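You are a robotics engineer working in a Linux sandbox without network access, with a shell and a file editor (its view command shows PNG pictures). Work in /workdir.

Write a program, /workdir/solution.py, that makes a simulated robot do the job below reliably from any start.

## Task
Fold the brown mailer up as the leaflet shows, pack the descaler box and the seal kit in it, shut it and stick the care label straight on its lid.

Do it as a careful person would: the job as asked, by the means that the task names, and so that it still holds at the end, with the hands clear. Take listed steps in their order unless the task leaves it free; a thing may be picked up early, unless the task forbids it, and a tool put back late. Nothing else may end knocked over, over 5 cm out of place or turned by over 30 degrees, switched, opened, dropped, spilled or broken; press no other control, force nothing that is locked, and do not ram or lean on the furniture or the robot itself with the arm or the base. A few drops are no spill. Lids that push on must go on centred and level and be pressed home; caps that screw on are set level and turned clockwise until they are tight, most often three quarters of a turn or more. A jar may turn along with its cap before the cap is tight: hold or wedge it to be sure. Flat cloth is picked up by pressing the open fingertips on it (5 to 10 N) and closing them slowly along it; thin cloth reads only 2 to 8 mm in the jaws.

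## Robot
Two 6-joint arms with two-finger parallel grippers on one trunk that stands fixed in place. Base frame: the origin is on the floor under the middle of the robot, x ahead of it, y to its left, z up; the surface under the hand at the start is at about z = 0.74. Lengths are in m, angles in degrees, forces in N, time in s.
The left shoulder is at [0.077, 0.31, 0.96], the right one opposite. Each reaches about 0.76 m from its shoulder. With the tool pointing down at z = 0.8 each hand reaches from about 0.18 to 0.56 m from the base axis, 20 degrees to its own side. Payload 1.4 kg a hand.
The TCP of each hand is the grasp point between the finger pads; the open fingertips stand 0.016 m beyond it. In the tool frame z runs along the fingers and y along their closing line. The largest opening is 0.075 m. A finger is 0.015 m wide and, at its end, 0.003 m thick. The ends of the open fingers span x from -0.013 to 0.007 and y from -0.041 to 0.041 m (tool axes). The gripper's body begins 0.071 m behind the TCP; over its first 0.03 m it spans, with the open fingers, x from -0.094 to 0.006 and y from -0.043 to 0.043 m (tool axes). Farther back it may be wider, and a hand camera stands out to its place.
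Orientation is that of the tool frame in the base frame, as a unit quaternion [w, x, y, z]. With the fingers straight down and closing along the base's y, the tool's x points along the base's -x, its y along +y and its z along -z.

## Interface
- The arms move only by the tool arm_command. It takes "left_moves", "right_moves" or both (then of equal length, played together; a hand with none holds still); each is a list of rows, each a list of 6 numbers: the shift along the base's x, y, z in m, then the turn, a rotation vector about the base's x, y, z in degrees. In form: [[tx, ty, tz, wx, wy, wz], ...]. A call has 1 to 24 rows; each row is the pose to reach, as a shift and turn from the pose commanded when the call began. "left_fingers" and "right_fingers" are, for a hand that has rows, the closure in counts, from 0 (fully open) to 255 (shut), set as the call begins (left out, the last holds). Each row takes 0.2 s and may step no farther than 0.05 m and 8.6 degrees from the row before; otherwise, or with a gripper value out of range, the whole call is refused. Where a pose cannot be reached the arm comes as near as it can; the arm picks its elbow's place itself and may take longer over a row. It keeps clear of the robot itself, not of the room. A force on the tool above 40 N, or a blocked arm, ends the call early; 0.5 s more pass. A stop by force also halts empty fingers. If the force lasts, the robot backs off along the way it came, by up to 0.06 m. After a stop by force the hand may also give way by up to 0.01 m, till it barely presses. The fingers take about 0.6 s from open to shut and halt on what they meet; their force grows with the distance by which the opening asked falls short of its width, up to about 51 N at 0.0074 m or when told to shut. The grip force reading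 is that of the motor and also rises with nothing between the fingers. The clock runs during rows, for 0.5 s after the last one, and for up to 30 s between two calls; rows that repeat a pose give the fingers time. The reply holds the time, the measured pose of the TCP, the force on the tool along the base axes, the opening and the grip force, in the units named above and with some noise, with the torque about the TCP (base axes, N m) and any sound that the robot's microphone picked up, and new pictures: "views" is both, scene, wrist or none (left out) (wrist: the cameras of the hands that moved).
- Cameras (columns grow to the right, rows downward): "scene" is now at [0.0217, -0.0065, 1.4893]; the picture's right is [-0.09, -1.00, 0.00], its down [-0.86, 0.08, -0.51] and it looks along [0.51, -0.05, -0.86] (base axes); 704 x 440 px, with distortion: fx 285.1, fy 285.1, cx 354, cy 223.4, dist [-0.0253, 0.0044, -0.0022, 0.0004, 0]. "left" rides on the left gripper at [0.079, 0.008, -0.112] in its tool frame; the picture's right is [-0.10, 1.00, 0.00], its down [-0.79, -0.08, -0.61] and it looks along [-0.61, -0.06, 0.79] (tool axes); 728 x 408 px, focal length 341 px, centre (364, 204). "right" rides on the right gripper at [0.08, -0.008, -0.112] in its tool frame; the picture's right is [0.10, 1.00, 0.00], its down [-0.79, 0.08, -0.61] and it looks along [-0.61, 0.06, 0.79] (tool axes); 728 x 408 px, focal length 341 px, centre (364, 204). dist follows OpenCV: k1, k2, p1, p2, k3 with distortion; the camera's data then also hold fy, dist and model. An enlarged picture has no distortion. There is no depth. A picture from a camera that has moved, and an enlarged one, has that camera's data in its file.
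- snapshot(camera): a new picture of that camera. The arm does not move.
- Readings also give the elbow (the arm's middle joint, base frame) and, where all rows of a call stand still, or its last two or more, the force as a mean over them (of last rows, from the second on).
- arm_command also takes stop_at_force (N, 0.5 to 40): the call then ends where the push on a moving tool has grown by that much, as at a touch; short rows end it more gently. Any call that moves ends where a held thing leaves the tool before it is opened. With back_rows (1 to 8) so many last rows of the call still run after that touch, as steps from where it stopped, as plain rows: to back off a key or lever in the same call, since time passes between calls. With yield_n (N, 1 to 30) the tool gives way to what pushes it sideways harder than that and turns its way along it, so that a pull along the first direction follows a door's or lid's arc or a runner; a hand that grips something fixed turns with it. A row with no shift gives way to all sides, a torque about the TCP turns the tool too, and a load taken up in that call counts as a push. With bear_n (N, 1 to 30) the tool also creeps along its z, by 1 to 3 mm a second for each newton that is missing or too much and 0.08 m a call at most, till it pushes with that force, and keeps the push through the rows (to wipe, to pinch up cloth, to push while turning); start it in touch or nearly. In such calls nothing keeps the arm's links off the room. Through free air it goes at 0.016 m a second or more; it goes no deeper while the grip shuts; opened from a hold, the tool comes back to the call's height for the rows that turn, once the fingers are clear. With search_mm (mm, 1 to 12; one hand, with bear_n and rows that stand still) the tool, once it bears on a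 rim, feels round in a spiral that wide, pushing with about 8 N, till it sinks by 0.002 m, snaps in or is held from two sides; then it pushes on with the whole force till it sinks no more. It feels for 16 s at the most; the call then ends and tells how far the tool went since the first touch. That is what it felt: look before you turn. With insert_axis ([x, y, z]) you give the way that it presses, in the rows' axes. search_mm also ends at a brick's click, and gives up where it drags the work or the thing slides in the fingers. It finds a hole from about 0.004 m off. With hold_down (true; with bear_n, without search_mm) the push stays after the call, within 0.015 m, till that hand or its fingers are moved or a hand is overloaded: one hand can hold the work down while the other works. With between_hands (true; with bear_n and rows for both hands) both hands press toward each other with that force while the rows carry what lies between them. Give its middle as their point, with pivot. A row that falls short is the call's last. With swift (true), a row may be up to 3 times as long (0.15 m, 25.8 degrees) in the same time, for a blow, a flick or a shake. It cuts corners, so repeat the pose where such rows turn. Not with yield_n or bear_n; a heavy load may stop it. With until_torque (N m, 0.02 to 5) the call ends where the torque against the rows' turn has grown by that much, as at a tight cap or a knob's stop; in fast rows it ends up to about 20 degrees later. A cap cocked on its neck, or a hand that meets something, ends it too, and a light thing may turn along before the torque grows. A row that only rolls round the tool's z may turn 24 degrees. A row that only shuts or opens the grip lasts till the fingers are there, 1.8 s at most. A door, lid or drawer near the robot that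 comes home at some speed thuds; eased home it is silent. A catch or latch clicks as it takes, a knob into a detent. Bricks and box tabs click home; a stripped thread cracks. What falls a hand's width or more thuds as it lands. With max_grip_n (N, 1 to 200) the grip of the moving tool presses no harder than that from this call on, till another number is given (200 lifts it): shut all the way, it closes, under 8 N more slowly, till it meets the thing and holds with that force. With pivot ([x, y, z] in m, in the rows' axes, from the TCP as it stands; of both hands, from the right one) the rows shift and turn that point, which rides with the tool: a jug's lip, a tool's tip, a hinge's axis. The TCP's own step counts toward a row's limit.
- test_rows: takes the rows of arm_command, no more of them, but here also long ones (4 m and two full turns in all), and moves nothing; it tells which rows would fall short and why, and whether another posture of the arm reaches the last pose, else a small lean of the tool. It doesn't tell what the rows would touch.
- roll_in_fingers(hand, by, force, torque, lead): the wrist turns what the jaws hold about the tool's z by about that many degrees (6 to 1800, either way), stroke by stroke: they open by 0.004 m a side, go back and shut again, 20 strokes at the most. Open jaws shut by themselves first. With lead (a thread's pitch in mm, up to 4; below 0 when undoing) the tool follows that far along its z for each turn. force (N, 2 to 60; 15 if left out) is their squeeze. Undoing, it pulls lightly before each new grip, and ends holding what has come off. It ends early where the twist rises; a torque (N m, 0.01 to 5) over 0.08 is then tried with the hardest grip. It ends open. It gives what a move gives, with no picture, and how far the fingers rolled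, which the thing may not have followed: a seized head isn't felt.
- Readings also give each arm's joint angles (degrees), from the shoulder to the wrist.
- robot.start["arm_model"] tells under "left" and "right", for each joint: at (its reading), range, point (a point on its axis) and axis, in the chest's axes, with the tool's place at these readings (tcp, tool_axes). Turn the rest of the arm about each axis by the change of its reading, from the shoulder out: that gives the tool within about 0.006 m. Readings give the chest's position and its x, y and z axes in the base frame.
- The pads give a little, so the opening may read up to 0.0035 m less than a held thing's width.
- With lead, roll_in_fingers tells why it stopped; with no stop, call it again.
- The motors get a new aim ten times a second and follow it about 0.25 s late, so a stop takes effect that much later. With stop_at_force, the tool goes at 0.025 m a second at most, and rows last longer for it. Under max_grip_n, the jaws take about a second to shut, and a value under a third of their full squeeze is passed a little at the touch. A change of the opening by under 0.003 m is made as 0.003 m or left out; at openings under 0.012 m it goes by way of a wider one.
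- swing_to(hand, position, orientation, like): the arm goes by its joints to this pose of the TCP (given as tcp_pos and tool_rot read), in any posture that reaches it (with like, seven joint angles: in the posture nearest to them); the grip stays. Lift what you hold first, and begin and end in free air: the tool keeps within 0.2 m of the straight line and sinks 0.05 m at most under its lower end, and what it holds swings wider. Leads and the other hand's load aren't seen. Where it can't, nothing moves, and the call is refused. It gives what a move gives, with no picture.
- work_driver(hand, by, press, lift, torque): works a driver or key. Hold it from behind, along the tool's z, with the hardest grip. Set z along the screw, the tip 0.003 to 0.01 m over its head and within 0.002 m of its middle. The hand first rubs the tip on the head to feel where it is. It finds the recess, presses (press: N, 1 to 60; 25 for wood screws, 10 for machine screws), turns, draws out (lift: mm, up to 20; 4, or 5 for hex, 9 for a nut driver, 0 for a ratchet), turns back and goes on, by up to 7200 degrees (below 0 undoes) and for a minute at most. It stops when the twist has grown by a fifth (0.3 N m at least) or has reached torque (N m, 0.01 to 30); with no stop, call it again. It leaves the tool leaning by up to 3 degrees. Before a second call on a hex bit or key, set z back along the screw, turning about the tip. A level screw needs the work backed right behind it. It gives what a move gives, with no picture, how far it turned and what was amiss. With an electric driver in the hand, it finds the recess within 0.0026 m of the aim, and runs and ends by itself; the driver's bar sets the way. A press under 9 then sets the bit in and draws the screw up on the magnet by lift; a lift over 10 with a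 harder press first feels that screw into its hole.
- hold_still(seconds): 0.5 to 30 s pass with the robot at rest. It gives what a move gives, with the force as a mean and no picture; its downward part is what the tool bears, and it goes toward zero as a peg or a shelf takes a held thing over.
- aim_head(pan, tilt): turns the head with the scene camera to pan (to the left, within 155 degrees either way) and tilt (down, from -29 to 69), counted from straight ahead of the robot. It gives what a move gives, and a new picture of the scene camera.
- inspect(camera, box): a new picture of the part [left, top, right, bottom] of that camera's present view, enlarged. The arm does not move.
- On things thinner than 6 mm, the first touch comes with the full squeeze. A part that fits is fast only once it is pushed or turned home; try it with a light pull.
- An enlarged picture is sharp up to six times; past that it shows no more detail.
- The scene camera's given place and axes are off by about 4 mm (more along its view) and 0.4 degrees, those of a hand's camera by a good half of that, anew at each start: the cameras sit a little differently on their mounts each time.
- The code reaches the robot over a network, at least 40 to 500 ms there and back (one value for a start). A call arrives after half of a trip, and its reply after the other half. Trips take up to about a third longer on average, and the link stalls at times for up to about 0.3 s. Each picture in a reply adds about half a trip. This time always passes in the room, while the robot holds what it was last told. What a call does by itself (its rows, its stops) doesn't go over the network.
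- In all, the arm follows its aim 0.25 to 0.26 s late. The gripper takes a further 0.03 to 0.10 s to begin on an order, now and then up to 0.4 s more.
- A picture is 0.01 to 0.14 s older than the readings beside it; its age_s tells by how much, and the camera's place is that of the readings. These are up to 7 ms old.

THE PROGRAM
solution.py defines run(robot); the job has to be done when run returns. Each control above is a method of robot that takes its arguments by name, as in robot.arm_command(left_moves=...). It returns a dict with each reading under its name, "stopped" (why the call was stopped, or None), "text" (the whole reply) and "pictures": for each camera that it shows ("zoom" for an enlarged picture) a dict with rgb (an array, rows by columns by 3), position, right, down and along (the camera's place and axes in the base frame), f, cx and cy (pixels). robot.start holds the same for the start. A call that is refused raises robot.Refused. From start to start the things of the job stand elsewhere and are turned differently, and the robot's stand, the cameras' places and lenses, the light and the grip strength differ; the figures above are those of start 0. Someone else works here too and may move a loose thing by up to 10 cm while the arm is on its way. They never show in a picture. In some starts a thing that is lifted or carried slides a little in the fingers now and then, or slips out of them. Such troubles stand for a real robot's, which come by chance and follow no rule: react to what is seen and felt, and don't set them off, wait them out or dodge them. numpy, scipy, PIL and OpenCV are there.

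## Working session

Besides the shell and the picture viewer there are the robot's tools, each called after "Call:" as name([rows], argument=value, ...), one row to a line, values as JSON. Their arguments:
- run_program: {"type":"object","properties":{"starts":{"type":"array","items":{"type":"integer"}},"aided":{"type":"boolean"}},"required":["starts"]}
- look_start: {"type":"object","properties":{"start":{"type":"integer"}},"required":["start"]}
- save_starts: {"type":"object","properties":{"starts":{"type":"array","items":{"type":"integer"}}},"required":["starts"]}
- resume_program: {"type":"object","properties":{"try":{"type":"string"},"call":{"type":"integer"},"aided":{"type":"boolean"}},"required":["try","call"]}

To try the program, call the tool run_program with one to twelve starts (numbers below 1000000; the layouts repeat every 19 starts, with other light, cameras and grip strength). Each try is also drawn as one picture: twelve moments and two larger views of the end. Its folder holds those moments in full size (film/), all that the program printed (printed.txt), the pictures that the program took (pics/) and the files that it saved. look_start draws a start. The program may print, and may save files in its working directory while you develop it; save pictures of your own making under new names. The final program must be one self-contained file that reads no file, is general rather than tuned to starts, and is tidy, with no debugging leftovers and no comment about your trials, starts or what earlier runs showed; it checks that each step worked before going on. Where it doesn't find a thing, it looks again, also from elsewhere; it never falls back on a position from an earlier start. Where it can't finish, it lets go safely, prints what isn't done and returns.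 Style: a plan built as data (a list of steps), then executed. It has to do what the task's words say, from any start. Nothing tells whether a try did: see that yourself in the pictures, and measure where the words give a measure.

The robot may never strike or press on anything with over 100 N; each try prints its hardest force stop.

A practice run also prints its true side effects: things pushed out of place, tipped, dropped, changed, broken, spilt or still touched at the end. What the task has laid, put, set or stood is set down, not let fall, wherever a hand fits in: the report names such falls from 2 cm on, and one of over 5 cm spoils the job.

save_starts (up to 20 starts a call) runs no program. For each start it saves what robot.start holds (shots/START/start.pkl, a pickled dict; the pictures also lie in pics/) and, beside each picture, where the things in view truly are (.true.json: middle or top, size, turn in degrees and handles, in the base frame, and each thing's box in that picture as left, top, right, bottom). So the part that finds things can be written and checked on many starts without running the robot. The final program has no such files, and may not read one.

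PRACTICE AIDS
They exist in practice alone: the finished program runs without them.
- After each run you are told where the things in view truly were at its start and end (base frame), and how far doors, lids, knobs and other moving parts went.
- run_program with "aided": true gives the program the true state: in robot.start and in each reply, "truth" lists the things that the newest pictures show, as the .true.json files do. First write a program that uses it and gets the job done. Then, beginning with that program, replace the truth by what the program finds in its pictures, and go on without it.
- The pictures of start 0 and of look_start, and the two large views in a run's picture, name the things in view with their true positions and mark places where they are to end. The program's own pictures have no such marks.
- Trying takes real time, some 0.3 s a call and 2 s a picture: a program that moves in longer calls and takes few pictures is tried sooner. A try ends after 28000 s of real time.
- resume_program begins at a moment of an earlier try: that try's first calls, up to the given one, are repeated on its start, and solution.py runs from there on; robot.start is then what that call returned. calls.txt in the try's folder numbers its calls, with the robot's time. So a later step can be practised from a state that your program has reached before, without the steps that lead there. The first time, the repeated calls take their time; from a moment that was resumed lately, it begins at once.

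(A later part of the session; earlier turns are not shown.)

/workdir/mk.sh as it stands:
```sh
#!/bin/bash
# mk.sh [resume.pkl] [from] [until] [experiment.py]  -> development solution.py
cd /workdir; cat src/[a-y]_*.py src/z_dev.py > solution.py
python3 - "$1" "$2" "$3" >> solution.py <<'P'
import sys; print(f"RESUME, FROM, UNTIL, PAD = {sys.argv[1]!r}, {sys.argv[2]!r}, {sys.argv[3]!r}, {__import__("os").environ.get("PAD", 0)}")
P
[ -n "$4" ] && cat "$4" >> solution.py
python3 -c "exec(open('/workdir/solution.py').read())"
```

```bash
cd /workdir; cat src/e_moves.py
```

```text
# ---------------------------------------------------------------- hand movements, in the mailer's frame

BLADE = vec(*[(x, way * half, -back) for x, back, half in ((6.5, 0, 1.7), (-5.5, 0, 1.7), (7, 8, 3.1), (-12.8, 8, 3.1))
              for way in (1, -1)])
LID_HINGE, LID_DEPTH, WING_HINGE = vec(0, 46, 58.5), 90.2, vec(72.8, 46, 58.5)


def resting(yaw=0):
    """Beside the mailer, clear of it however it is folded."""
    return Way((190, -20, 115), aim(yaw, 22))


def against(point, normal, tool, force):
    """The closed fingers lying against a face of the card and pushing along its normal."""
    return Way(point - normal * ((BLADE @ tool.T @ normal).max() + HALF_CARD), tool, force * normal)


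def look_up(table, value):
    """Interpolates the rows of a table by its first column."""
    keys, *columns = vec(*table).T
    return [np.interp(value, keys, column) for column in columns]


Hold = namedtuple("Hold", "at lean tilt force")
ON_FLOOR = Hold((45, 15, 3), 0, 30, 24)
BEFORE_LID = Hold((35, -12, 3), -25, 40, 24)
ON_OUTER_WALL = Hold((126, 0, 3), 0, 30, 24)
IN_TRAY = Hold((20, -17, 3), -22, 20, 15)
ON_WALL_TOP = Hold((78, -12, 60.5), -20, 30, 10)


def hold_down(side, hold):
    (u, v, z), tool = hold.at, aim(0, hold.tilt, hold.lean)
    descent = [Way((u, v, height), tool) for height in (95, z + 8, z + 5, z + 2, z, z)]
    return [move(side, [Way((140, -20, 110), tool), *descent, Way(hold.at, tool, -hold.force * Z)], 0)]


def let_go(side, hold):
    return [move(side, [hold.at[2] + 1, 95, Way((140, -20, 110), aim(0, hold.tilt, hold.lean)), resting()])]


class Flap(namedtuple("Flap", "hinge outward length yaw lean")):
    """A flap that lies on the table and is raised by its free edge."""

    def way(self, out, up, tilt=3, push_out=0, push_up=0, jaws=0):
        along_u, along_v, _ = self.outward
        tool = aim(self.yaw, tilt * along_u + self.lean * abs(along_v), tilt * along_v - self.lean * abs(along_u))
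        return Way(self.hinge + out * self.outward + up * Z, tool, push_out * self.outward + push_up * Z,
                   (0, np.sign(tool[:, 1] @ self.outward) * jaws / 2))

    def pad(self, beyond, up, push_in=0, push_up=0):
        """The outer pad of the open hand, this far beyond the free edge."""
        return self.way(self.length + beyond, up, 3, -push_in, push_up, OPEN)

    def pad_on_arc(self, angle, push=4.5, beyond=0):
        return self.pad(self.length * (cos(angle) - 1) + beyond, self.length * sin(angle),
                        push * cos(angle), -push * sin(angle) / 2)

    def pry(self, side):
        """Bends the flap up with a pad on its edge, in three ever deeper bites, so that it stays off the table."""
        pad, arc = self.pad, self.pad_on_arc
        bite = [pad(0, 0, 4.5, -3), pad(0, 0, 6, -3), pad(0, 0, 4.5)]
        rise = [arc(angle) for angle in (2, 4, 6, 8, 11, 14, 18, 22, 26, 30, 35, 40, 45)]
        return [move(side, [pad(12, 80), pad(10, 15)], OPEN),
                move(side, [pad(8, 8), pad(4, 3), pad(4, 0, 0, -3)], step=5),
                move(side, bite + [pad(0, 2.5, 4.5)] * 2 + [pad(1, 2.5), pad(3, 0, 0, -3)], step=2),
                move(side, bite + rise[:9], step=8),
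                move(side, [arc(20, 2), arc(14, 1), arc(8, 0, 1), arc(5, 0, 5), pad(3, 0, 0, -2)], step=3),
                move(side, bite + rise, step=8, wait=2),
                move(side, [arc(36, 1.5), arc(28, 1), arc(20, 0), arc(12, 0, 2), arc(8, 0, 10)], step=3),
                move(side, [80])]

    def slip_under(self, side, z=4, depth=2):
        """Brings the closed fingers under the free edge."""
        return [move(side, [self.way(self.length + 14, 80, 22)], 0),
                move(side, [self.way(self.length + 14, z + 8, 22)]),
                move(side, [self.way(self.length + 8, z, 22), self.way(self.length - depth, z, 22, -1)], step=4)]

    def behind(self, angle, tilt=22, push_in=0, push=.7, depth=9):
        """The closed fingers behind the flap when it stands at this angle."""
        slope = max(angle, 100 - tilt)
        height = HALF_CARD + self.length * sin(angle) - depth * sin(slope) - 2 * cos(slope) * (angle > 90)
        return self.way(self.length * cos(angle) - depth * cos(slope) + 2.5 * sin(slope), max(1, height), tilt,
                        -push * sin(angle) - push_in * cos(angle), push * cos(angle) - push_in * sin(angle))


SIDE_FLAP = Flap(vec(141, -15, 0), X, 58.6, 0, 0)
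FRONT_FLAP = Flap(vec(50, -46, 0), -Y, 57.8, 90, 0)
WING_FLAP = Flap(vec(72.8, 158, 0), X, 49.7, 0, 15)


def pry_side(side):
    return SIDE_FLAP.pry(side) + [move(side, [resting()])]


def pry_wing(side):
    return WING_FLAP.pry(side) + [move(side, [resting()])]


def pry_front(side):
    return [move(side, [resting(90)])] + FRONT_FLAP.pry(side) + [move(side, [resting(90), resting()])]


def lift_overhanging_front(side):
    """Where the front wall stands out over the table's edge, the fingers get under it at once."""
    rise = [FRONT_FLAP.behind(angle, push_in=1) for angle in range(10, 51, 8)]
    return ([move(side, [resting(90), Way((120, -110, 100), aim(90, 0, -22))])] + FRONT_FLAP.slip_under(side, -7, 3)
            + [move(side, rise + rise[-2:0:-1], step=6), move(side, [FRONT_FLAP.way(75, 12, 22), 90, resting(90), resting()])])


def behind_lid(angle, radius, tilt=50, push=0, u=58, lean=0):
    """The closed fingers behind the lid, which stands in line with the back wall at this angle."""
    normal = vec(0, -sin(angle), cos(angle))
    on_lid = vec(u, 46 + radius * cos(angle), HALF_CARD + radius * sin(angle))
    return Way(on_lid - normal * (6 * sin(angle) + 2 * abs(cos(angle)) + HALF_CARD), aim(0, tilt, lean), push * normal)


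def bearing_lid(angle, push=0):
    return behind_lid(angle, 105, push=push, u=62, lean=np.interp(angle, (15, 55), (-10, 0)))


def raising_lid(angle, push=.4):
    way = behind_lid(angle, np.interp(angle, (20, 70, 90, 120), (110, 105, 85, 50)),
                     np.interp(angle, (10, 40, 130, 150), (54, 50, 50, 45)), push,
                     np.interp(angle, (10, 45, 80), (75, 70, 58)), np.interp(angle, (20, 60), (-18, 0)))
    return way._replace(force=way.force + np.interp(angle, (30, 70), (-1.5, 0)) * X)


def raise_lid(side):
    """Gets under the lid by way of its wing, raises it with the back wall and lets it down again."""
    wedge = [Way((u, 156, z), aim(0, tilt, -18), -push * X) for u, z, tilt, push in ((98, 5, 46, 0), (88, 4, 52, 1), (77, 4, 54, 1.5))]
    return WING_FLAP.slip_under(side) + [
        move(side, [WING_FLAP.behind(angle, angle + 6, 1, .4) for angle in (20, 26, 32)], step=8),
        move(side, wedge, step=5),
        move(side, [raising_lid(angle) for angle in (5, 10, 15, 20, 30, 40)], step=8),
        move(side, [raising_lid(angle) for angle in (50, 60, 70, 80, 85)], step=12),
        move(side, [bearing_lid(angle) for angle in range(75, 14, -10)], step=12)]


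def crease_back_wall(side):
    """Folds the back wall far over, so that it springs back to upright."""
    return [move(side, [bearing_lid(angle, .2) for angle in range(25, 76, 10)]
                 + [raising_lid(angle) for angle in range(80, 131, 10)], step=12),
            move(side, [raising_lid(140, 1), raising_lid(150, 2), raising_lid(158, 3), raising_lid(165, 4)], step=10, wait=40),
            move(side, [behind_lid(angle, 48) for angle in range(150, 74, -10)], step=8),
            move(side, [Way((150, 75, 70), aim(0, 45)), Way((190, 60, 100), aim(0, 35)), resting()])]


def straighten_wing(side):
    """Bends the pried wing back, out of the way of the side wall."""
    def pinch(angle, out=41, up=115):
        lid = turn(X, np.interp(angle, (-45, 10), (4, 0))) @ turn(Z, -angle)
        return Way(vec(72.8, 46, HALF_CARD) + lid @ (out, 0, up), lid @ aim(90, 17))

    return [move(side, [Way((170, -10, 170), aim(45, 22)), pinch(27, 55, 160)], 44),
            move(side, [pinch(27)]),
            move(side, [pinch(27)], 0, wait=3),
            move(side, [pinch(angle) for angle in np.linspace(27, -38, 9)], wait=15),
            move(side, [pinch(angle) for angle in np.linspace(-38, -8, 4)]),
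            move(side, [pinch(-8)], 44, wait=2),
            move(side, [pinch(-8, 55, 165), Way((180, -10, 160), aim(60, 22)), resting()])]


def crease_front_wall(side):
    behind = FRONT_FLAP.behind
    return [move(side, [resting(90), Way((120, -110, 100), aim(90, 0, -22))])] + FRONT_FLAP.slip_under(side) + [
        move(side, [behind(angle, push_in=2) for angle in range(16, 65, 8)], step=8),
        move(side, [behind(angle) for angle in range(72, 137, 8)], step=8),
        move(side, [behind(144, push=1.5), behind(152, push=2.5), behind(160, push=3.5), behind(165, push=4)], step=8, wait=40),
        move(side, [behind(angle, push=0) for angle in range(150, 69, -10)] + [90], step=8),
        move(side, [resting(90), resting()])]


def behind_ear(end, angle, postures, radius=32, push=.45):
    """The fingers behind an ear of the back (end 1) or front (-1) wall; postures: angle, height, yaw, tilt, lean."""
    height, *posture = look_up(postures, angle)
    on_ear = vec(78.4 + radius * cos(angle), end * (46 - radius * sin(angle)), height)
    return against(on_ear, vec(-sin(angle), -end * cos(angle), 0), aim(*posture), push)


def fold_back_ear(side):
    """Sweeps the ear in low down, where it does not jam, then higher up and far over."""
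    low = (0, 7, 0, 40, 5), (34, 8, 0, 40, -5), (68, 9, 0, 45, -25), (100, 9, 0, 48, -28)
    high = ((34, 22, 0, 42, -12), (60, 22, 0, 46, -24), (90, 19, 10, 48, -30), (100, 18, 45, 45, -30),
            (112, 17, 80, 35, -28), (130, 15, 90, 5, -26), (165, 11, 90, 0, -28))
    back = (90, 6, 90, 5, -12), (120, 7, 90, 0, -20), (150, 10, 90, 0, -26)
    return [move(side, [Way(at, aim(0, 40, 5)) for at in ((165, 75, 90), (155, 75, 14))], 0),
            move(side, [Way((112, 72, 8), aim(0, 40, 5))]),
            move(side, [behind_ear(1, angle, low) for angle in np.linspace(-12, 104, 13)], wait=8),
            move(side, [behind_ear(1, angle, low, push=0) for angle in range(90, 29, -15)]),
            move(side, [behind_ear(1, angle, high) for angle in range(30, 151, 10)]),
            move(side, [behind_ear(1, angle, high, push=.9) for angle in (158, 167)], wait=20),
            move(side, [behind_ear(1, angle, back, push=0) for angle in range(150, 104, -15)] + [Way((95, -4, 8), aim(90, 5, -10))]),
            move(side, [Way((110, -10, 40), aim(90, 5, -10)), Way((130, -15, 90), aim(90, 10, -5)), resting(90), resting()])]


def fold_front_ear(side):
    sweep = ((-10, 7, -55, 7, -10), (10, 8, -55, 7, -14), (30, 9, -48, 7, -20), (50, 10, -45, 9, -25),
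             (90, 10, -45, 21, -26), (130, 8, -45, 35, -14), (150, 6, -42, 40, -6), (170, 6, -35, 35, 4))
    back = [(angle, 5, *posture) for angle, _, *posture in sweep]
    first, last = aim(-55, 7, -10), aim(-45, 21, -26)
    return [move(side, [Way((160, -70, 100), aim(-30, 10, -5)), Way((125, -80, 90), first)], 0),
            move(side, [Way((113, -76, 8), first)]),
            move(side, [behind_ear(-1, angle, sweep, 36) for angle in range(-20, 151, 10)]),
            move(side, [behind_ear(-1, angle, sweep, 36, 1) for angle in (160, 170)], wait=15),
            move(side, [behind_ear(-1, angle, back, 36, 0) for angle in range(160, 89, -14)] + [Way((100, -15, 8), last)]),
            move(side, [Way((125, -15, 90), last), resting()])]


def right_back_wall(side):
    """Nudges the back wall upright again."""
    return [move(side, [Way((190, 90, 110), aim(0, 40)), behind_lid(48, 100, u=150)], 0),
            move(side, [behind_lid(48, 100, u=62)]),
            move(side, [behind_lid(angle, 100, push=.1, u=62) for angle in (55, 65, 75, 84, 89)], step=10),
            move(side, [behind_lid(65, 100, u=62), Way((165, 95, 110), aim(0, 45)), Way((190, 70, 110), aim(0, 35)), resting()])]


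def right_front_wall(side):
    def at(u, v, z):
        return Way((u, v, z), aim(90, 0, -22))

    return [move(side, [resting(90), at(120, -100, 100), at(50, -80, 90), at(50, -76, 48)], 0),
            move(side, [at(50, -46, 48)], step=5),
            move(side, [at(50, -70, 48), at(60, -80, 90), at(120, -100, 100), resting(90), resting()])]


def behind_inner_wall(outer, inner, radius, tilt, lean=0, jaws=0, push=.2, v=-4):
    """The outer finger behind the inner wall, given the slopes of the outer and the inner wall."""
    middle, normal = (outer + inner) / 2, vec(-sin(inner), 0, cos(inner))
    top = vec(80.6 + 58.1 * cos(outer) + 2.5 * cos(middle), v, HALF_CARD + 58.1 * sin(outer) + 2.5 * sin(middle))
    return Way(top + radius * vec(cos(inner), 0, sin(inner)) - normal * (2.5 if inner < 150 else 1),
               aim(0, tilt, lean), push * normal, (0, jaws / 2))


def roll_side_wall(side):
    """Raises the side flap against the ears and turns its inner wall over them."""
    def under_edge(outer, inner, tilt):
        slope, way = max(inner, 100 - tilt), behind_inner_wall(outer, inner, 58, tilt, v=-15)
        return way._replace(at=way.at - 10 * vec(cos(slope), 0, sin(slope)), force=way.force - .5 * X)

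    rise = (32, 47, 46, 0), (42, 47, 44, -5), (52, 47, 38, -12), (62, 47, 30, -20), (72, 47, 22, -27), (82, 45, 14, -30), (88, 45, 8, -32)
    return SIDE_FLAP.slip_under(side) + [
        move(side, [under_edge(*each) for each in ((2, 16, 26), (6, 25, 32), (11, 33, 38), (17, 42, 44), (24, 49, 46))], step=8),
        move(side, [behind_inner_wall(outer, outer + 22, *rest) for outer, *rest in rise], step=10),
        move(side, [behind_inner_wall(88, 110, 45, 5, -32, 48)], 48),
        move(side, [behind_inner_wall(90, inner, 44, 0, -32, 48, .45) for inner in range(130, 211, 20)], step=10)] + squeeze_side_wall(side)


def around_side_wall(z, push=0, jaws=0):
    return Way((83 if jaws else 78.1, -4, z), aim(0, 0, -32), -push * Z, (0, -jaws / 2))


def squeeze_side_wall(side):
    return [move(side, [around_side_wall(27, jaws=32)], 32),
            move(side, [around_side_wall(20, jaws=24), around_side_wall(15, jaws=24)], 24),
            move(side, [around_side_wall(18)], 0, wait=3, grip=200)]


def drag_side_wall(side, grip):
    """Drags the squeezed double wall down, so that its tab clicks into the floor."""
    push = 1.6 * grip
    return [move(side, [around_side_wall(18)], 0, wait=4, grip=grip),
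            move(side, [around_side_wall(17, push / 2), around_side_wall(15, push), around_side_wall(12, push)], step=2, wait=2),
            move(side, [around_side_wall(14)])]


def leave_side_wall(side):
    return [move(side, [around_side_wall(14)], 26, wait=1, grip=200),
            move(side, [100, Way((170, -25, 110), aim(0, 15, -20)), resting()])]


def start_wing(side):
    """Turns the wing past the side wall's end with the lid leant back, since it may catch there."""
    def pinch(angle, lid=0, back=0):
        wing = turn(X, lid) @ turn(Z, -angle)
        tool = wing @ aim(90, 32)
        return Way(WING_HINGE + wing @ (38, 0, 55) - back * tool @ Z, tool)

    return [move(side, [Way((180, -10, 160), aim(60, 25)), pinch(-4, back=55)], 36),
            move(side, [pinch(-4)]),
            move(side, [pinch(-4)], 0, wait=3),
            move(side, [pinch(angle, np.interp(angle, (0, 25, 60), (-13, -14, -4))) for angle in np.linspace(4, 115, 9)], step=10, wait=4),
            move(side, [pinch(85, -2), pinch(55)], step=10),
            move(side, [pinch(55)], 24, wait=2),
            move(side, [pinch(55, back=50), Way((170, -10, 130), aim(60, 30)), resting(45)])]


def fold_wing(side):
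    postures = ((20, 35, 28, 0, 52, 8), (50, 31, 28, 0, 50, 2), (90, 31, 30, 0, 47, -10),
                (120, 33, 34, -3, 45, -16), (150, 35, 38, -7, 42, -22), (175, 36, 40, -11, 40, -25))

    def behind(angle, push=.4):
        radius, height, lid, tilt, lean = look_up(postures, angle)
        wing = turn(X, lid * (push > 0)) @ turn(Z, -angle)
        return against(WING_HINGE + wing @ (radius, 0, height), wing @ -Y, aim(90, tilt, lean), push)

    return [move(side, [Way((160, 40, 105), aim(90, 48, 5))], 0),
            move(side, [behind(angle) for angle in range(16, 173, 13)], wait=12),
            move(side, [behind(angle, 0) for angle in (150, 130, 110, 95)] + [Way((100, 0, 100), aim(90, 45, -10))]),
            move(side, [Way((170, -15, 120), aim(90, 30)), resting()])]


def on_tuck_flap(lid, tuck, radius, u):
    """A point of the tuck flap and the flap's turn from upright, given the angles of its and the lid's creases."""
    flap = turn(X, lid + tuck)
    return LID_HINGE + u * X + turn(X, lid) @ Z * LID_DEPTH + flap @ Z * radius, flap


def crease_tuck_flap(side):
    def pinch(lid, tuck, radius=33):
        point, flap = on_tuck_flap(lid, tuck, radius, 20)
        return Way(point, flap @ aim(90, 25))

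    return [move(side, [Way((170, -10, 200), aim(60, 22)), Way((90, 40, 235), aim(90, 25)), pinch(0, 0, 75)], 44),
            move(side, [pinch(0, 0)]),
            move(side, [pinch(0, 0)], 0, wait=3),
            move(side, [pinch(-15 * share, 90 * share) for share in np.linspace(0, 1, 9)], wait=8),
            move(side, [pinch(-5, 45)]),
            move(side, [pinch(-5, 45)], 30, wait=2),
            move(side, [pinch(-5, 45, 75), Way((170, -20, 200), aim(90, 22)), resting(90), resting()])]


def shut_lid(side, jaws=42):
    """The half open hand caps the tuck flap: the front finger steers it in, the rear one drives the lid down."""
    def cap(lid, tuck):
        point, flap = on_tuck_flap(lid, tuck, 35, 25)
        point, normal, leans = point + flap @ Y, turn(X, lid) @ Y, np.linspace(-35, 5, 81)
        rear_tips = point + jaws * turn(X, -leans) @ Y
        lean = leans[np.abs((rear_tips - LID_HINGE) @ normal - 1).argmin()] if lid > 25 else 3
        return Way(point, turn(X, -lean) @ aim(90, 25),
                   -.6 * flap @ Y - .5 * normal * (lid > 25), (6, jaws / 2))

    caps = [cap(*each) for each in ((0, 20), (2, 40), (5, 60), (8, 80), (10, 95), (14, 106), (22, 110), (32, 111),
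                                    (42, 112), (50, 112), (56, 112), (60, 112), (64, 112))]
    radius = np.linalg.norm((caps[-1].at - jaws * caps[-1].tool @ Y - LID_HINGE)[1:])

    def on_lid(lid, lean, push):
        return Way(LID_HINGE + turn(X, lid) @ (25, 1, radius), turn(X, -lean) @ aim(90, 25), -push * turn(X, lid) @ Y, (6, -jaws / 2))

    return [move(side, [resting(90), Way((170, -20, 200), aim(90, 22)), caps[0]._replace(at=caps[0].at + (0, -10, 40), force=0 * Z)], jaws),
            move(side, caps[:6]),
            move(side, caps[6:9]),
            move(side, caps[9:], step=6),
            move(side, [on_lid(66, -20, 1.5), on_lid(70, -10, 1.5), on_lid(75, -2, 1.5)], step=6),
            move(side, [on_lid(82, 2, 2), on_lid(88, 2, 2), on_lid(90, 2, 2), on_lid(90, 3, 5)], step=6, wait=3),
            move(side, [on_lid(90, 3, 0), on_lid(70, 3, 0), 110], step=5),
            move(side, [resting(90), resting()])]


def over_goods(z, lean=-33):
    return Way((0, -3, z), aim(0, 0, lean))


def take_goods(side, bottom, lean):
    """In a frame on the goods whose v runs along them."""
    return [move(side, [over_goods(45, lean)], 66),
            move(side, [over_goods(bottom + 8, lean)], step=8),
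            move(side, [over_goods(bottom + 8, lean)], 0, wait=5, grip=15),
            move(side, [over_goods(30, lean), over_goods(100, lean)])]


def over_tray(u, v, z, push=0):
    return Way((u, v, z), aim(0, 0, -33), -push * Z)


def bring_goods(side, u):
    return [move(side, [over_tray(170, -30, 100), over_tray(u, -25, 100)])]


def put_goods(side, u):
    """Sets the goods down against the back wall, which leaves the tuck flap room before them."""
    return [move(side, [over_tray(u, 3, 80)]),
            move(side, [over_tray(u, 3, 18), over_tray(u, 8, 17), over_tray(u, 7, 9, 1)], step=8),
            move(side, [over_tray(u, 7, 9.5)], 55, wait=2, grip=200),
            move(side, [over_tray(u, 5, 30), over_tray(u, -15, 100), over_tray(170, -30, 110), resting()])]


def carrying(start, goal):
    """Both hands take the shut mailer between them and slide it to another place; in its frame at the start."""
    shift, turning = start.into(goal.origin), wrap(goal.yaw - start.yaw)

    def at(side, share, u, z, push=0):
        turned = turn(Z, side * turning * share)
        return Way(share * shift * (side, 1, 0) + turned @ (u, 0, z), turn(Z, side * turning * share / 2) @ aim(0, 26, -18),
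                   -push * turned @ X)

    stages = ([(0, 115, 90), (0, 95, 28)], [(0, 83, 28), (0, 83, 28, 4)], [(share, 83, 28, 4) for share in np.linspace(0, 1, 9)],
              [(1, 86, 28), (1, 100, 30), (1, 120, 95)])
    return [Move({side: [at(side, *each) for each in stage] for side in HAND}, 0, step)
            for stage, step in zip(stages, (25, 5, 15, 15))]


LABEL_ON_LID = vec(20, 0, 60)


class LabelGrip(namedtuple("LabelGrip", "swing slope")):
    """The right hand comes at the label's front edge sloping down, and swung to the left."""

    def way(self, at, v, z):
        return Way(at + vec(0, v, z), turn(X, -self.slope) @ turn(Z, self.swing) @ aim(-90, 0, -90))

    def approach(self, at):
        return [move(RIGHT, [self.way(at, -15, 65), self.way(at, -35, 25)], 22)]

    def peel(self, at):
        return [move(RIGHT, [self.way(at, -35, 7)]),
                move(RIGHT, [self.way(at, -8, -1)], step=6),
                move(RIGHT, [self.way(at, -8, 0)], 0, wait=4),
                move(RIGHT, [self.way(at, -10, 11), self.way(at, -12, 21), self.way(at, -15, 65)], step=5)]

    def lay(self, at):
        """The left hand pins the label to the lid while the gluey right finger is drawn out from under it."""
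        def pin(u, z, push=0):
            return Way((u - at[0], at[1] + 9, at[2] + z), aim(90, 35, 10), -push * Z)

        return [Move({RIGHT: [self.way(at, -15, 70)], LEFT: [pin(120, 70)]}, 0),
                move(RIGHT, [self.way(at, -4, 18)], step=10),
                move(RIGHT, [self.way(at, -9, 2)], step=3, wait=2),
                move(LEFT, [pin(22, 30), pin(22, 8)]),
                move(LEFT, [pin(22, 1), pin(22, 1, 10)], step=4),
                move(RIGHT, [self.way(at, -7, 8)], 12, wait=2),
                move(RIGHT, [self.way(at, -33, 8)], step=3),
                move(RIGHT, [self.way(at, -36, 40), self.way(at, -15, 70)], step=8),
                move(LEFT, [pin(22, 2), pin(22, 30), pin(150, 70)])]


def press_label(side, at):
    """Dabs the label all over, from its middle outward."""
    spots = sorted(grid([-32, -11, 11, 32], [-17, 0, 17], [0]), key=lambda spot: abs(spot[0]))
    dabs = [Way((at + spot) * (side, 1, 1) + z * Z, aim(0, 15, -15), -push * Z)
            for spot in spots for z, push in ((6, 0), (.5, 4), (.5, 4), (6, 0))]
    return [move(side, [Way((100, 0, 120), aim(0, 15, -15)), dabs[0]._replace(at=dabs[0].at + 25 * Z)], 0),
            move(side, dabs, step=12), move(side, [110, resting()])]


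def shove_board(distance, yaw, lean):
    """In a frame on the board's edge whose -u is the way that the left hand pushes it."""
    stages = [(-10, 90)], [(-10, 10)], [(-8, 5), (distance, 5), (distance - 6, 6)], [(distance - 10, 110)]
    return [move(LEFT, [Way((u, 0, z), aim(yaw, 0, lean), touch=(6 * (yaw > 0), 0)) for u, z in stage], 0, step=step)
            for stage, step in zip(stages, (25, 25, 4, 25))]


def pin_down(side, at, lean):
    return [move(side, [Way(at + z * Z, aim(0, 10, lean), -push * Z) for z, push in stage], 0)
            for stage in ([(90, 0)], [(9, 0), (2.5, 0), (2.5, 15)], [(3, 0), (110, 0)])]
```

```bash
cd /workdir; cat src/b_arm.py; cat tools/lg.py; cat tools/sub.py; PAD=1900 ./mk.sh
```

```text
# ---------------------------------------------------------------- the arms

SHOULDER_OFFSET, UPPER_ARM, FOREARM, WRIST = 20, 264, vec(245, 0, 60), 74
ELBOW_STRAIGHT = -np.degrees(np.arctan2(FOREARM[0], FOREARM[2]))
TOOL_AT_ZERO = np.column_stack([-Z, Y, X])
WRIST_TO_TCP = vec(43.9, 0, 166.4)
FINGERTIP = vec(.5, 0, 16)
LINK_MASSES = vec(1.47, .98, .47, .4, .6)
JOINT_STIFFNESS = vec(80, 80, 80, 20, 10, 10) * 1000
JOINT_FRICTION = vec(.14, .4, .24, .33, .22, .18)
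# An arm's errors: joint offsets, the shoulder's shift and turn, the camera's, and four joints' sag.
USUAL_ERRORS = np.r_[np.zeros(18), .05, .08, .35, .3]
ERROR_SPREAD = vec(.7, .7, .7, 2, 2, 2.5, 8, 8, 5, .6, .6, .6, 2, 2, 2, .22, .22, .22, .06, .08, .35, .3)
Sighting = namedtuple("Sighting", "joints mount_place mount_axes place axes weight")


class Arm:
    """Kinematics of one arm, as its motors read it and as its hand camera shows it to be."""

    def __init__(self, side, start):
        model = start["arm_model"][HAND[side]]
        chest = np.array(start["chest position"]) * 1000 - TABLE_TOP
        self.base = chest + np.array(model["point"][0]) * (1000, 1000, 0)
        ranges = np.delete(np.array(model["range"]), 2, 0) - vec(0, 0, 90, 0, 90, 0)[:, None]
        self.low, self.high = np.sort(ranges * vec(side, 1, 1, 1, side, side)[:, None]).T
        self.low[2] = max(self.low[2], ELBOW_STRAIGHT + 5)
        self.errors = USUAL_ERRORS
        self.sightings = []

    def chain(self, joints):
        """Points on the six joint axes with the TCP after them, the axes, and the tool's orientation."""
        yaw, shoulder, elbow, pitch, swing, roll = np.moveaxis(joints, -1, 0)
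        plane = turn(Z, yaw)
        wrist = plane @ turn(Y, shoulder + elbow + pitch)
        tool = wrist @ turn(Z, -swing) @ turn(X, roll) @ TOOL_AT_ZERO
        links = [np.broadcast_to(self.base, tool.shape[:-1]), plane @ X * SHOULDER_OFFSET,
                 plane @ turn(Y, shoulder) @ Z * UPPER_ARM, plane @ turn(Y, shoulder + elbow) @ FOREARM,
                 wrist @ X * WRIST, np.zeros(tool.shape[:-1]), tool @ WRIST_TO_TCP]
        axes = [plane @ Z, plane @ Y, plane @ Y, plane @ Y, -wrist @ Z, tool @ Z]
        return np.cumsum(links, 0), np.array(axes), tool

    def forward(self, joints):
        points, _, tool = self.chain(joints)
        return points[-1], tool

    def inverse(self, tcp, tool):
        """Joint angles for poses of the TCP; nan where they are out of reach."""
        wrist = tcp - tool @ WRIST_TO_TCP - self.base
        yaw = heading(wrist)
        rest = turn(Z, -yaw) @ tool @ TOOL_AT_ZERO.T
        swing = np.arcsin(np.clip(-rest[..., 1, 0], -1, 1))
        slope = np.arctan2(-rest[..., 2, 0], rest[..., 0, 0])
        roll = np.arctan2(-rest[..., 1, 2], rest[..., 1, 1])
        out = np.hypot(wrist[..., 0], wrist[..., 1]) - SHOULDER_OFFSET - WRIST * np.cos(slope)
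        up = wrist[..., 2] + WRIST * np.sin(slope)
        forearm = np.linalg.norm(FOREARM)
        cosine = (out ** 2 + up ** 2 - UPPER_ARM ** 2 - forearm ** 2) / (2 * UPPER_ARM * forearm)
        bend = np.arccos(np.where(np.abs(cosine) < 1, cosine, np.nan))
        shoulder = np.arctan2(out, up) - np.arctan2(forearm * np.sin(bend), UPPER_ARM + forearm * cosine)
        elbow = bend + np.radians(ELBOW_STRAIGHT)
        return np.stack([yaw, *np.degrees([shoulder, elbow, wrap(slope - shoulder - elbow, 2 * np.pi), swing, roll])], -1)

    def margin(self, joints):
        """Roughly how far the hand can go on before a joint is at its limit or the arm is stretched out."""
        to_limit = 3 * np.minimum(joints - self.low, self.high - joints).min(-1)
        to_stretch = (UPPER_ARM + np.linalg.norm(FOREARM)) / 8 * np.radians(joints[..., 2] - ELBOW_STRAIGHT) ** 2
        return np.nan_to_num(np.minimum(to_limit, to_stretch), nan=-270)

    def torques(self, joints, force, point):
        """Joint torques that push with this force at this point of the tool."""
        points, axes, tool = self.chain(joints)
        lever = points[-1] + apply(tool, point) - points[:6]
        return np.moveaxis((np.cross(lever, force) * axes).sum(-1), 0, -1)

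    def slack(self, joints, errors):
        """How far each joint truly stands from its reading."""
        points, axes, tool = self.chain(joints)
        middles = [*(points[1:4] + points[2:5]) / 2, points[5], points[5] + tool @ Z * 85]
        slack = errors[:6] + 0 * joints
        for joint in (1, 2, 3, 4):
            moment = sum(np.cross(middle - points[joint], -.00981 * mass * Z)
                         for middle, mass in zip(middles[joint - 1:], LINK_MASSES[joint - 1:]))
            slack[..., joint] += errors[17 + joint] * (moment * axes[joint]).sum(-1)
        return slack

    def true_pose(self, joints, errors=None):
        errors = self.errors if errors is None else errors
        tcp, tool = self.forward(joints + self.slack(joints, errors))
        askew = from_rotvec(errors[9:12])
        return self.base + errors[6:9] + (tcp - self.base) @ askew.T, askew @ tool

    def joints_for(self, tcp, tool):
        """The joint readings at which the TCP truly is at these poses."""
        askew = from_rotvec(self.errors[9:12])
        joints = self.inverse(self.base + (tcp - self.base - self.errors[6:9]) @ askew, askew.T @ tool)
        return joints - self.slack(joints - self.errors[:6], self.errors)

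    def camera_pose(self, joints, mount_place, mount_axes, errors):
        tcp, tool = self.true_pose(joints, errors)
        return tcp + apply(tool, mount_place + errors[12:15]), tool @ from_rotvec(errors[15:18]) @ mount_axes

    def mount(self, view, joints):
        tcp, tool = self.forward(joints)
        return (view.place - tcp) @ tool, tool.T @ view.axes

    def true_view(self, view, joints):
        place, axes = self.camera_pose(joints, *self.mount(view, joints), self.errors)
        return view._replace(place=place, axes=axes)

    def sight(self, view, joints, faces):
        """Measures the camera's true pose by its picture of the flat blank, and learns from it."""
        believed = self.true_view(view, joints)
        fit = fit_rim(lit_warmth(view), .06, lambda change: (believed.moved(change), faces), np.zeros(6),
                      vec(20, 20, 20, 4, 4, 4), (40, 25, 12, 6, 4, 3) if len(self.sightings) < 3 else (15, 8, 4, 3))
        if fit.matches < 130:
            return False
        measured = believed.moved(fit.values)
        # The arm also stands a little off in ways that no model catches, about its TCP.
        about_tcp = np.eye(6)
        about_tcp[:3, 3:] = -np.cross(np.eye(3), np.radians(self.true_pose(joints)[0] - measured.place)).T
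        doubt = np.linalg.inv(fit.information) + about_tcp * vec(.5, .5, .4, .12, .12, .12) ** 2 @ about_tcp.T
        self.sightings.append(Sighting(joints, *self.mount(view, joints), measured.place, measured.axes,
                                       np.linalg.inv(np.linalg.cholesky(doubt))))
        self.learn()
        return True

    def learn(self):
        """Fits the arm's errors to the camera poses that were measured."""
        seen = Sighting(*map(np.array, zip(*self.sightings)))

        def misfit(errors):
            place, axes = self.camera_pose(seen.joints, seen.mount_place, seen.mount_axes, errors)
            off = np.hstack([place - seen.place, to_rotvec(axes @ seen.axes.transpose(0, 2, 1))])
            return np.r_[(errors - USUAL_ERRORS) / ERROR_SPREAD, apply(seen.weight, off).ravel()]

        self.errors = least_squares(misfit, self.errors, loss="soft_l1", f_scale=2, max_nfev=15).x


# lg.py run[.start] from to : per-call log with the true angles that changed
exec(open('/workdir/tools/L.py').read())
D=dev(sys.argv[1]); a,b=int(sys.argv[2]),int(sys.argv[3]); said={}; SHORT=lambda n:''.join(w[0] for w in n.split()) if ' ' in n else n
looks=D['looks']; prev=None
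for n,step,name,k,r,meas,goal in D['log']:
    t={x['name']:x for x in r.get('truth') or []}; ta=tang(t); ch={q:v for q,v in ta.items() if abs(v-said.get(q,0))>1.9}; said.update(ch)
    f=[Frame(*l['out'][0]) for l in looks if l['call']<=n]; m=t.get('brown mailer')
    if a<=n<=b and name=='arm_command':
        f=f[-1] if f else AHEAD; o=f'#{n}'
        for s in HAND:
            if prev is None or np.abs(goal[s][0]-prev[s][0]).max()>.01 or f'{HAND[s]}_fingers' in k:
                p=meas[s][0]+meas[s][1]@FINGERTIP; g=goal[s][0]+goal[s][1]@FINGERTIP
                o+=f" {HAND[s][0]}{f.into(p).round().astype(int)}e{((p-g)@f.axes).round().astype(int)}w{r[HAND[s]+'_grip_width']*1000:.0f}"
        o+=' '+' '.join(f'{SHORT(q)}={v:.0f}' for q,v in ch.items())
        if m:
            key=(*m['centre'],m['yaw'],m['tilt'])
            if key!=said.get('m'): o+=f" @{np.array(m['centre'])*1000-(0,0,741)} {m['yaw']} t{m['tilt']}"; said['m']=key
        print(re.sub(' +',' ',o))
    prev=goal
def sub(p,*pairs):
    p='/workdir/src/'+p; s=open(p).read()
    for a,b in pairs:
        assert s.count(a)==1,(p,a,s.count(a)); s=s.replace(a,b)
    open(p,'w').write(s)
```

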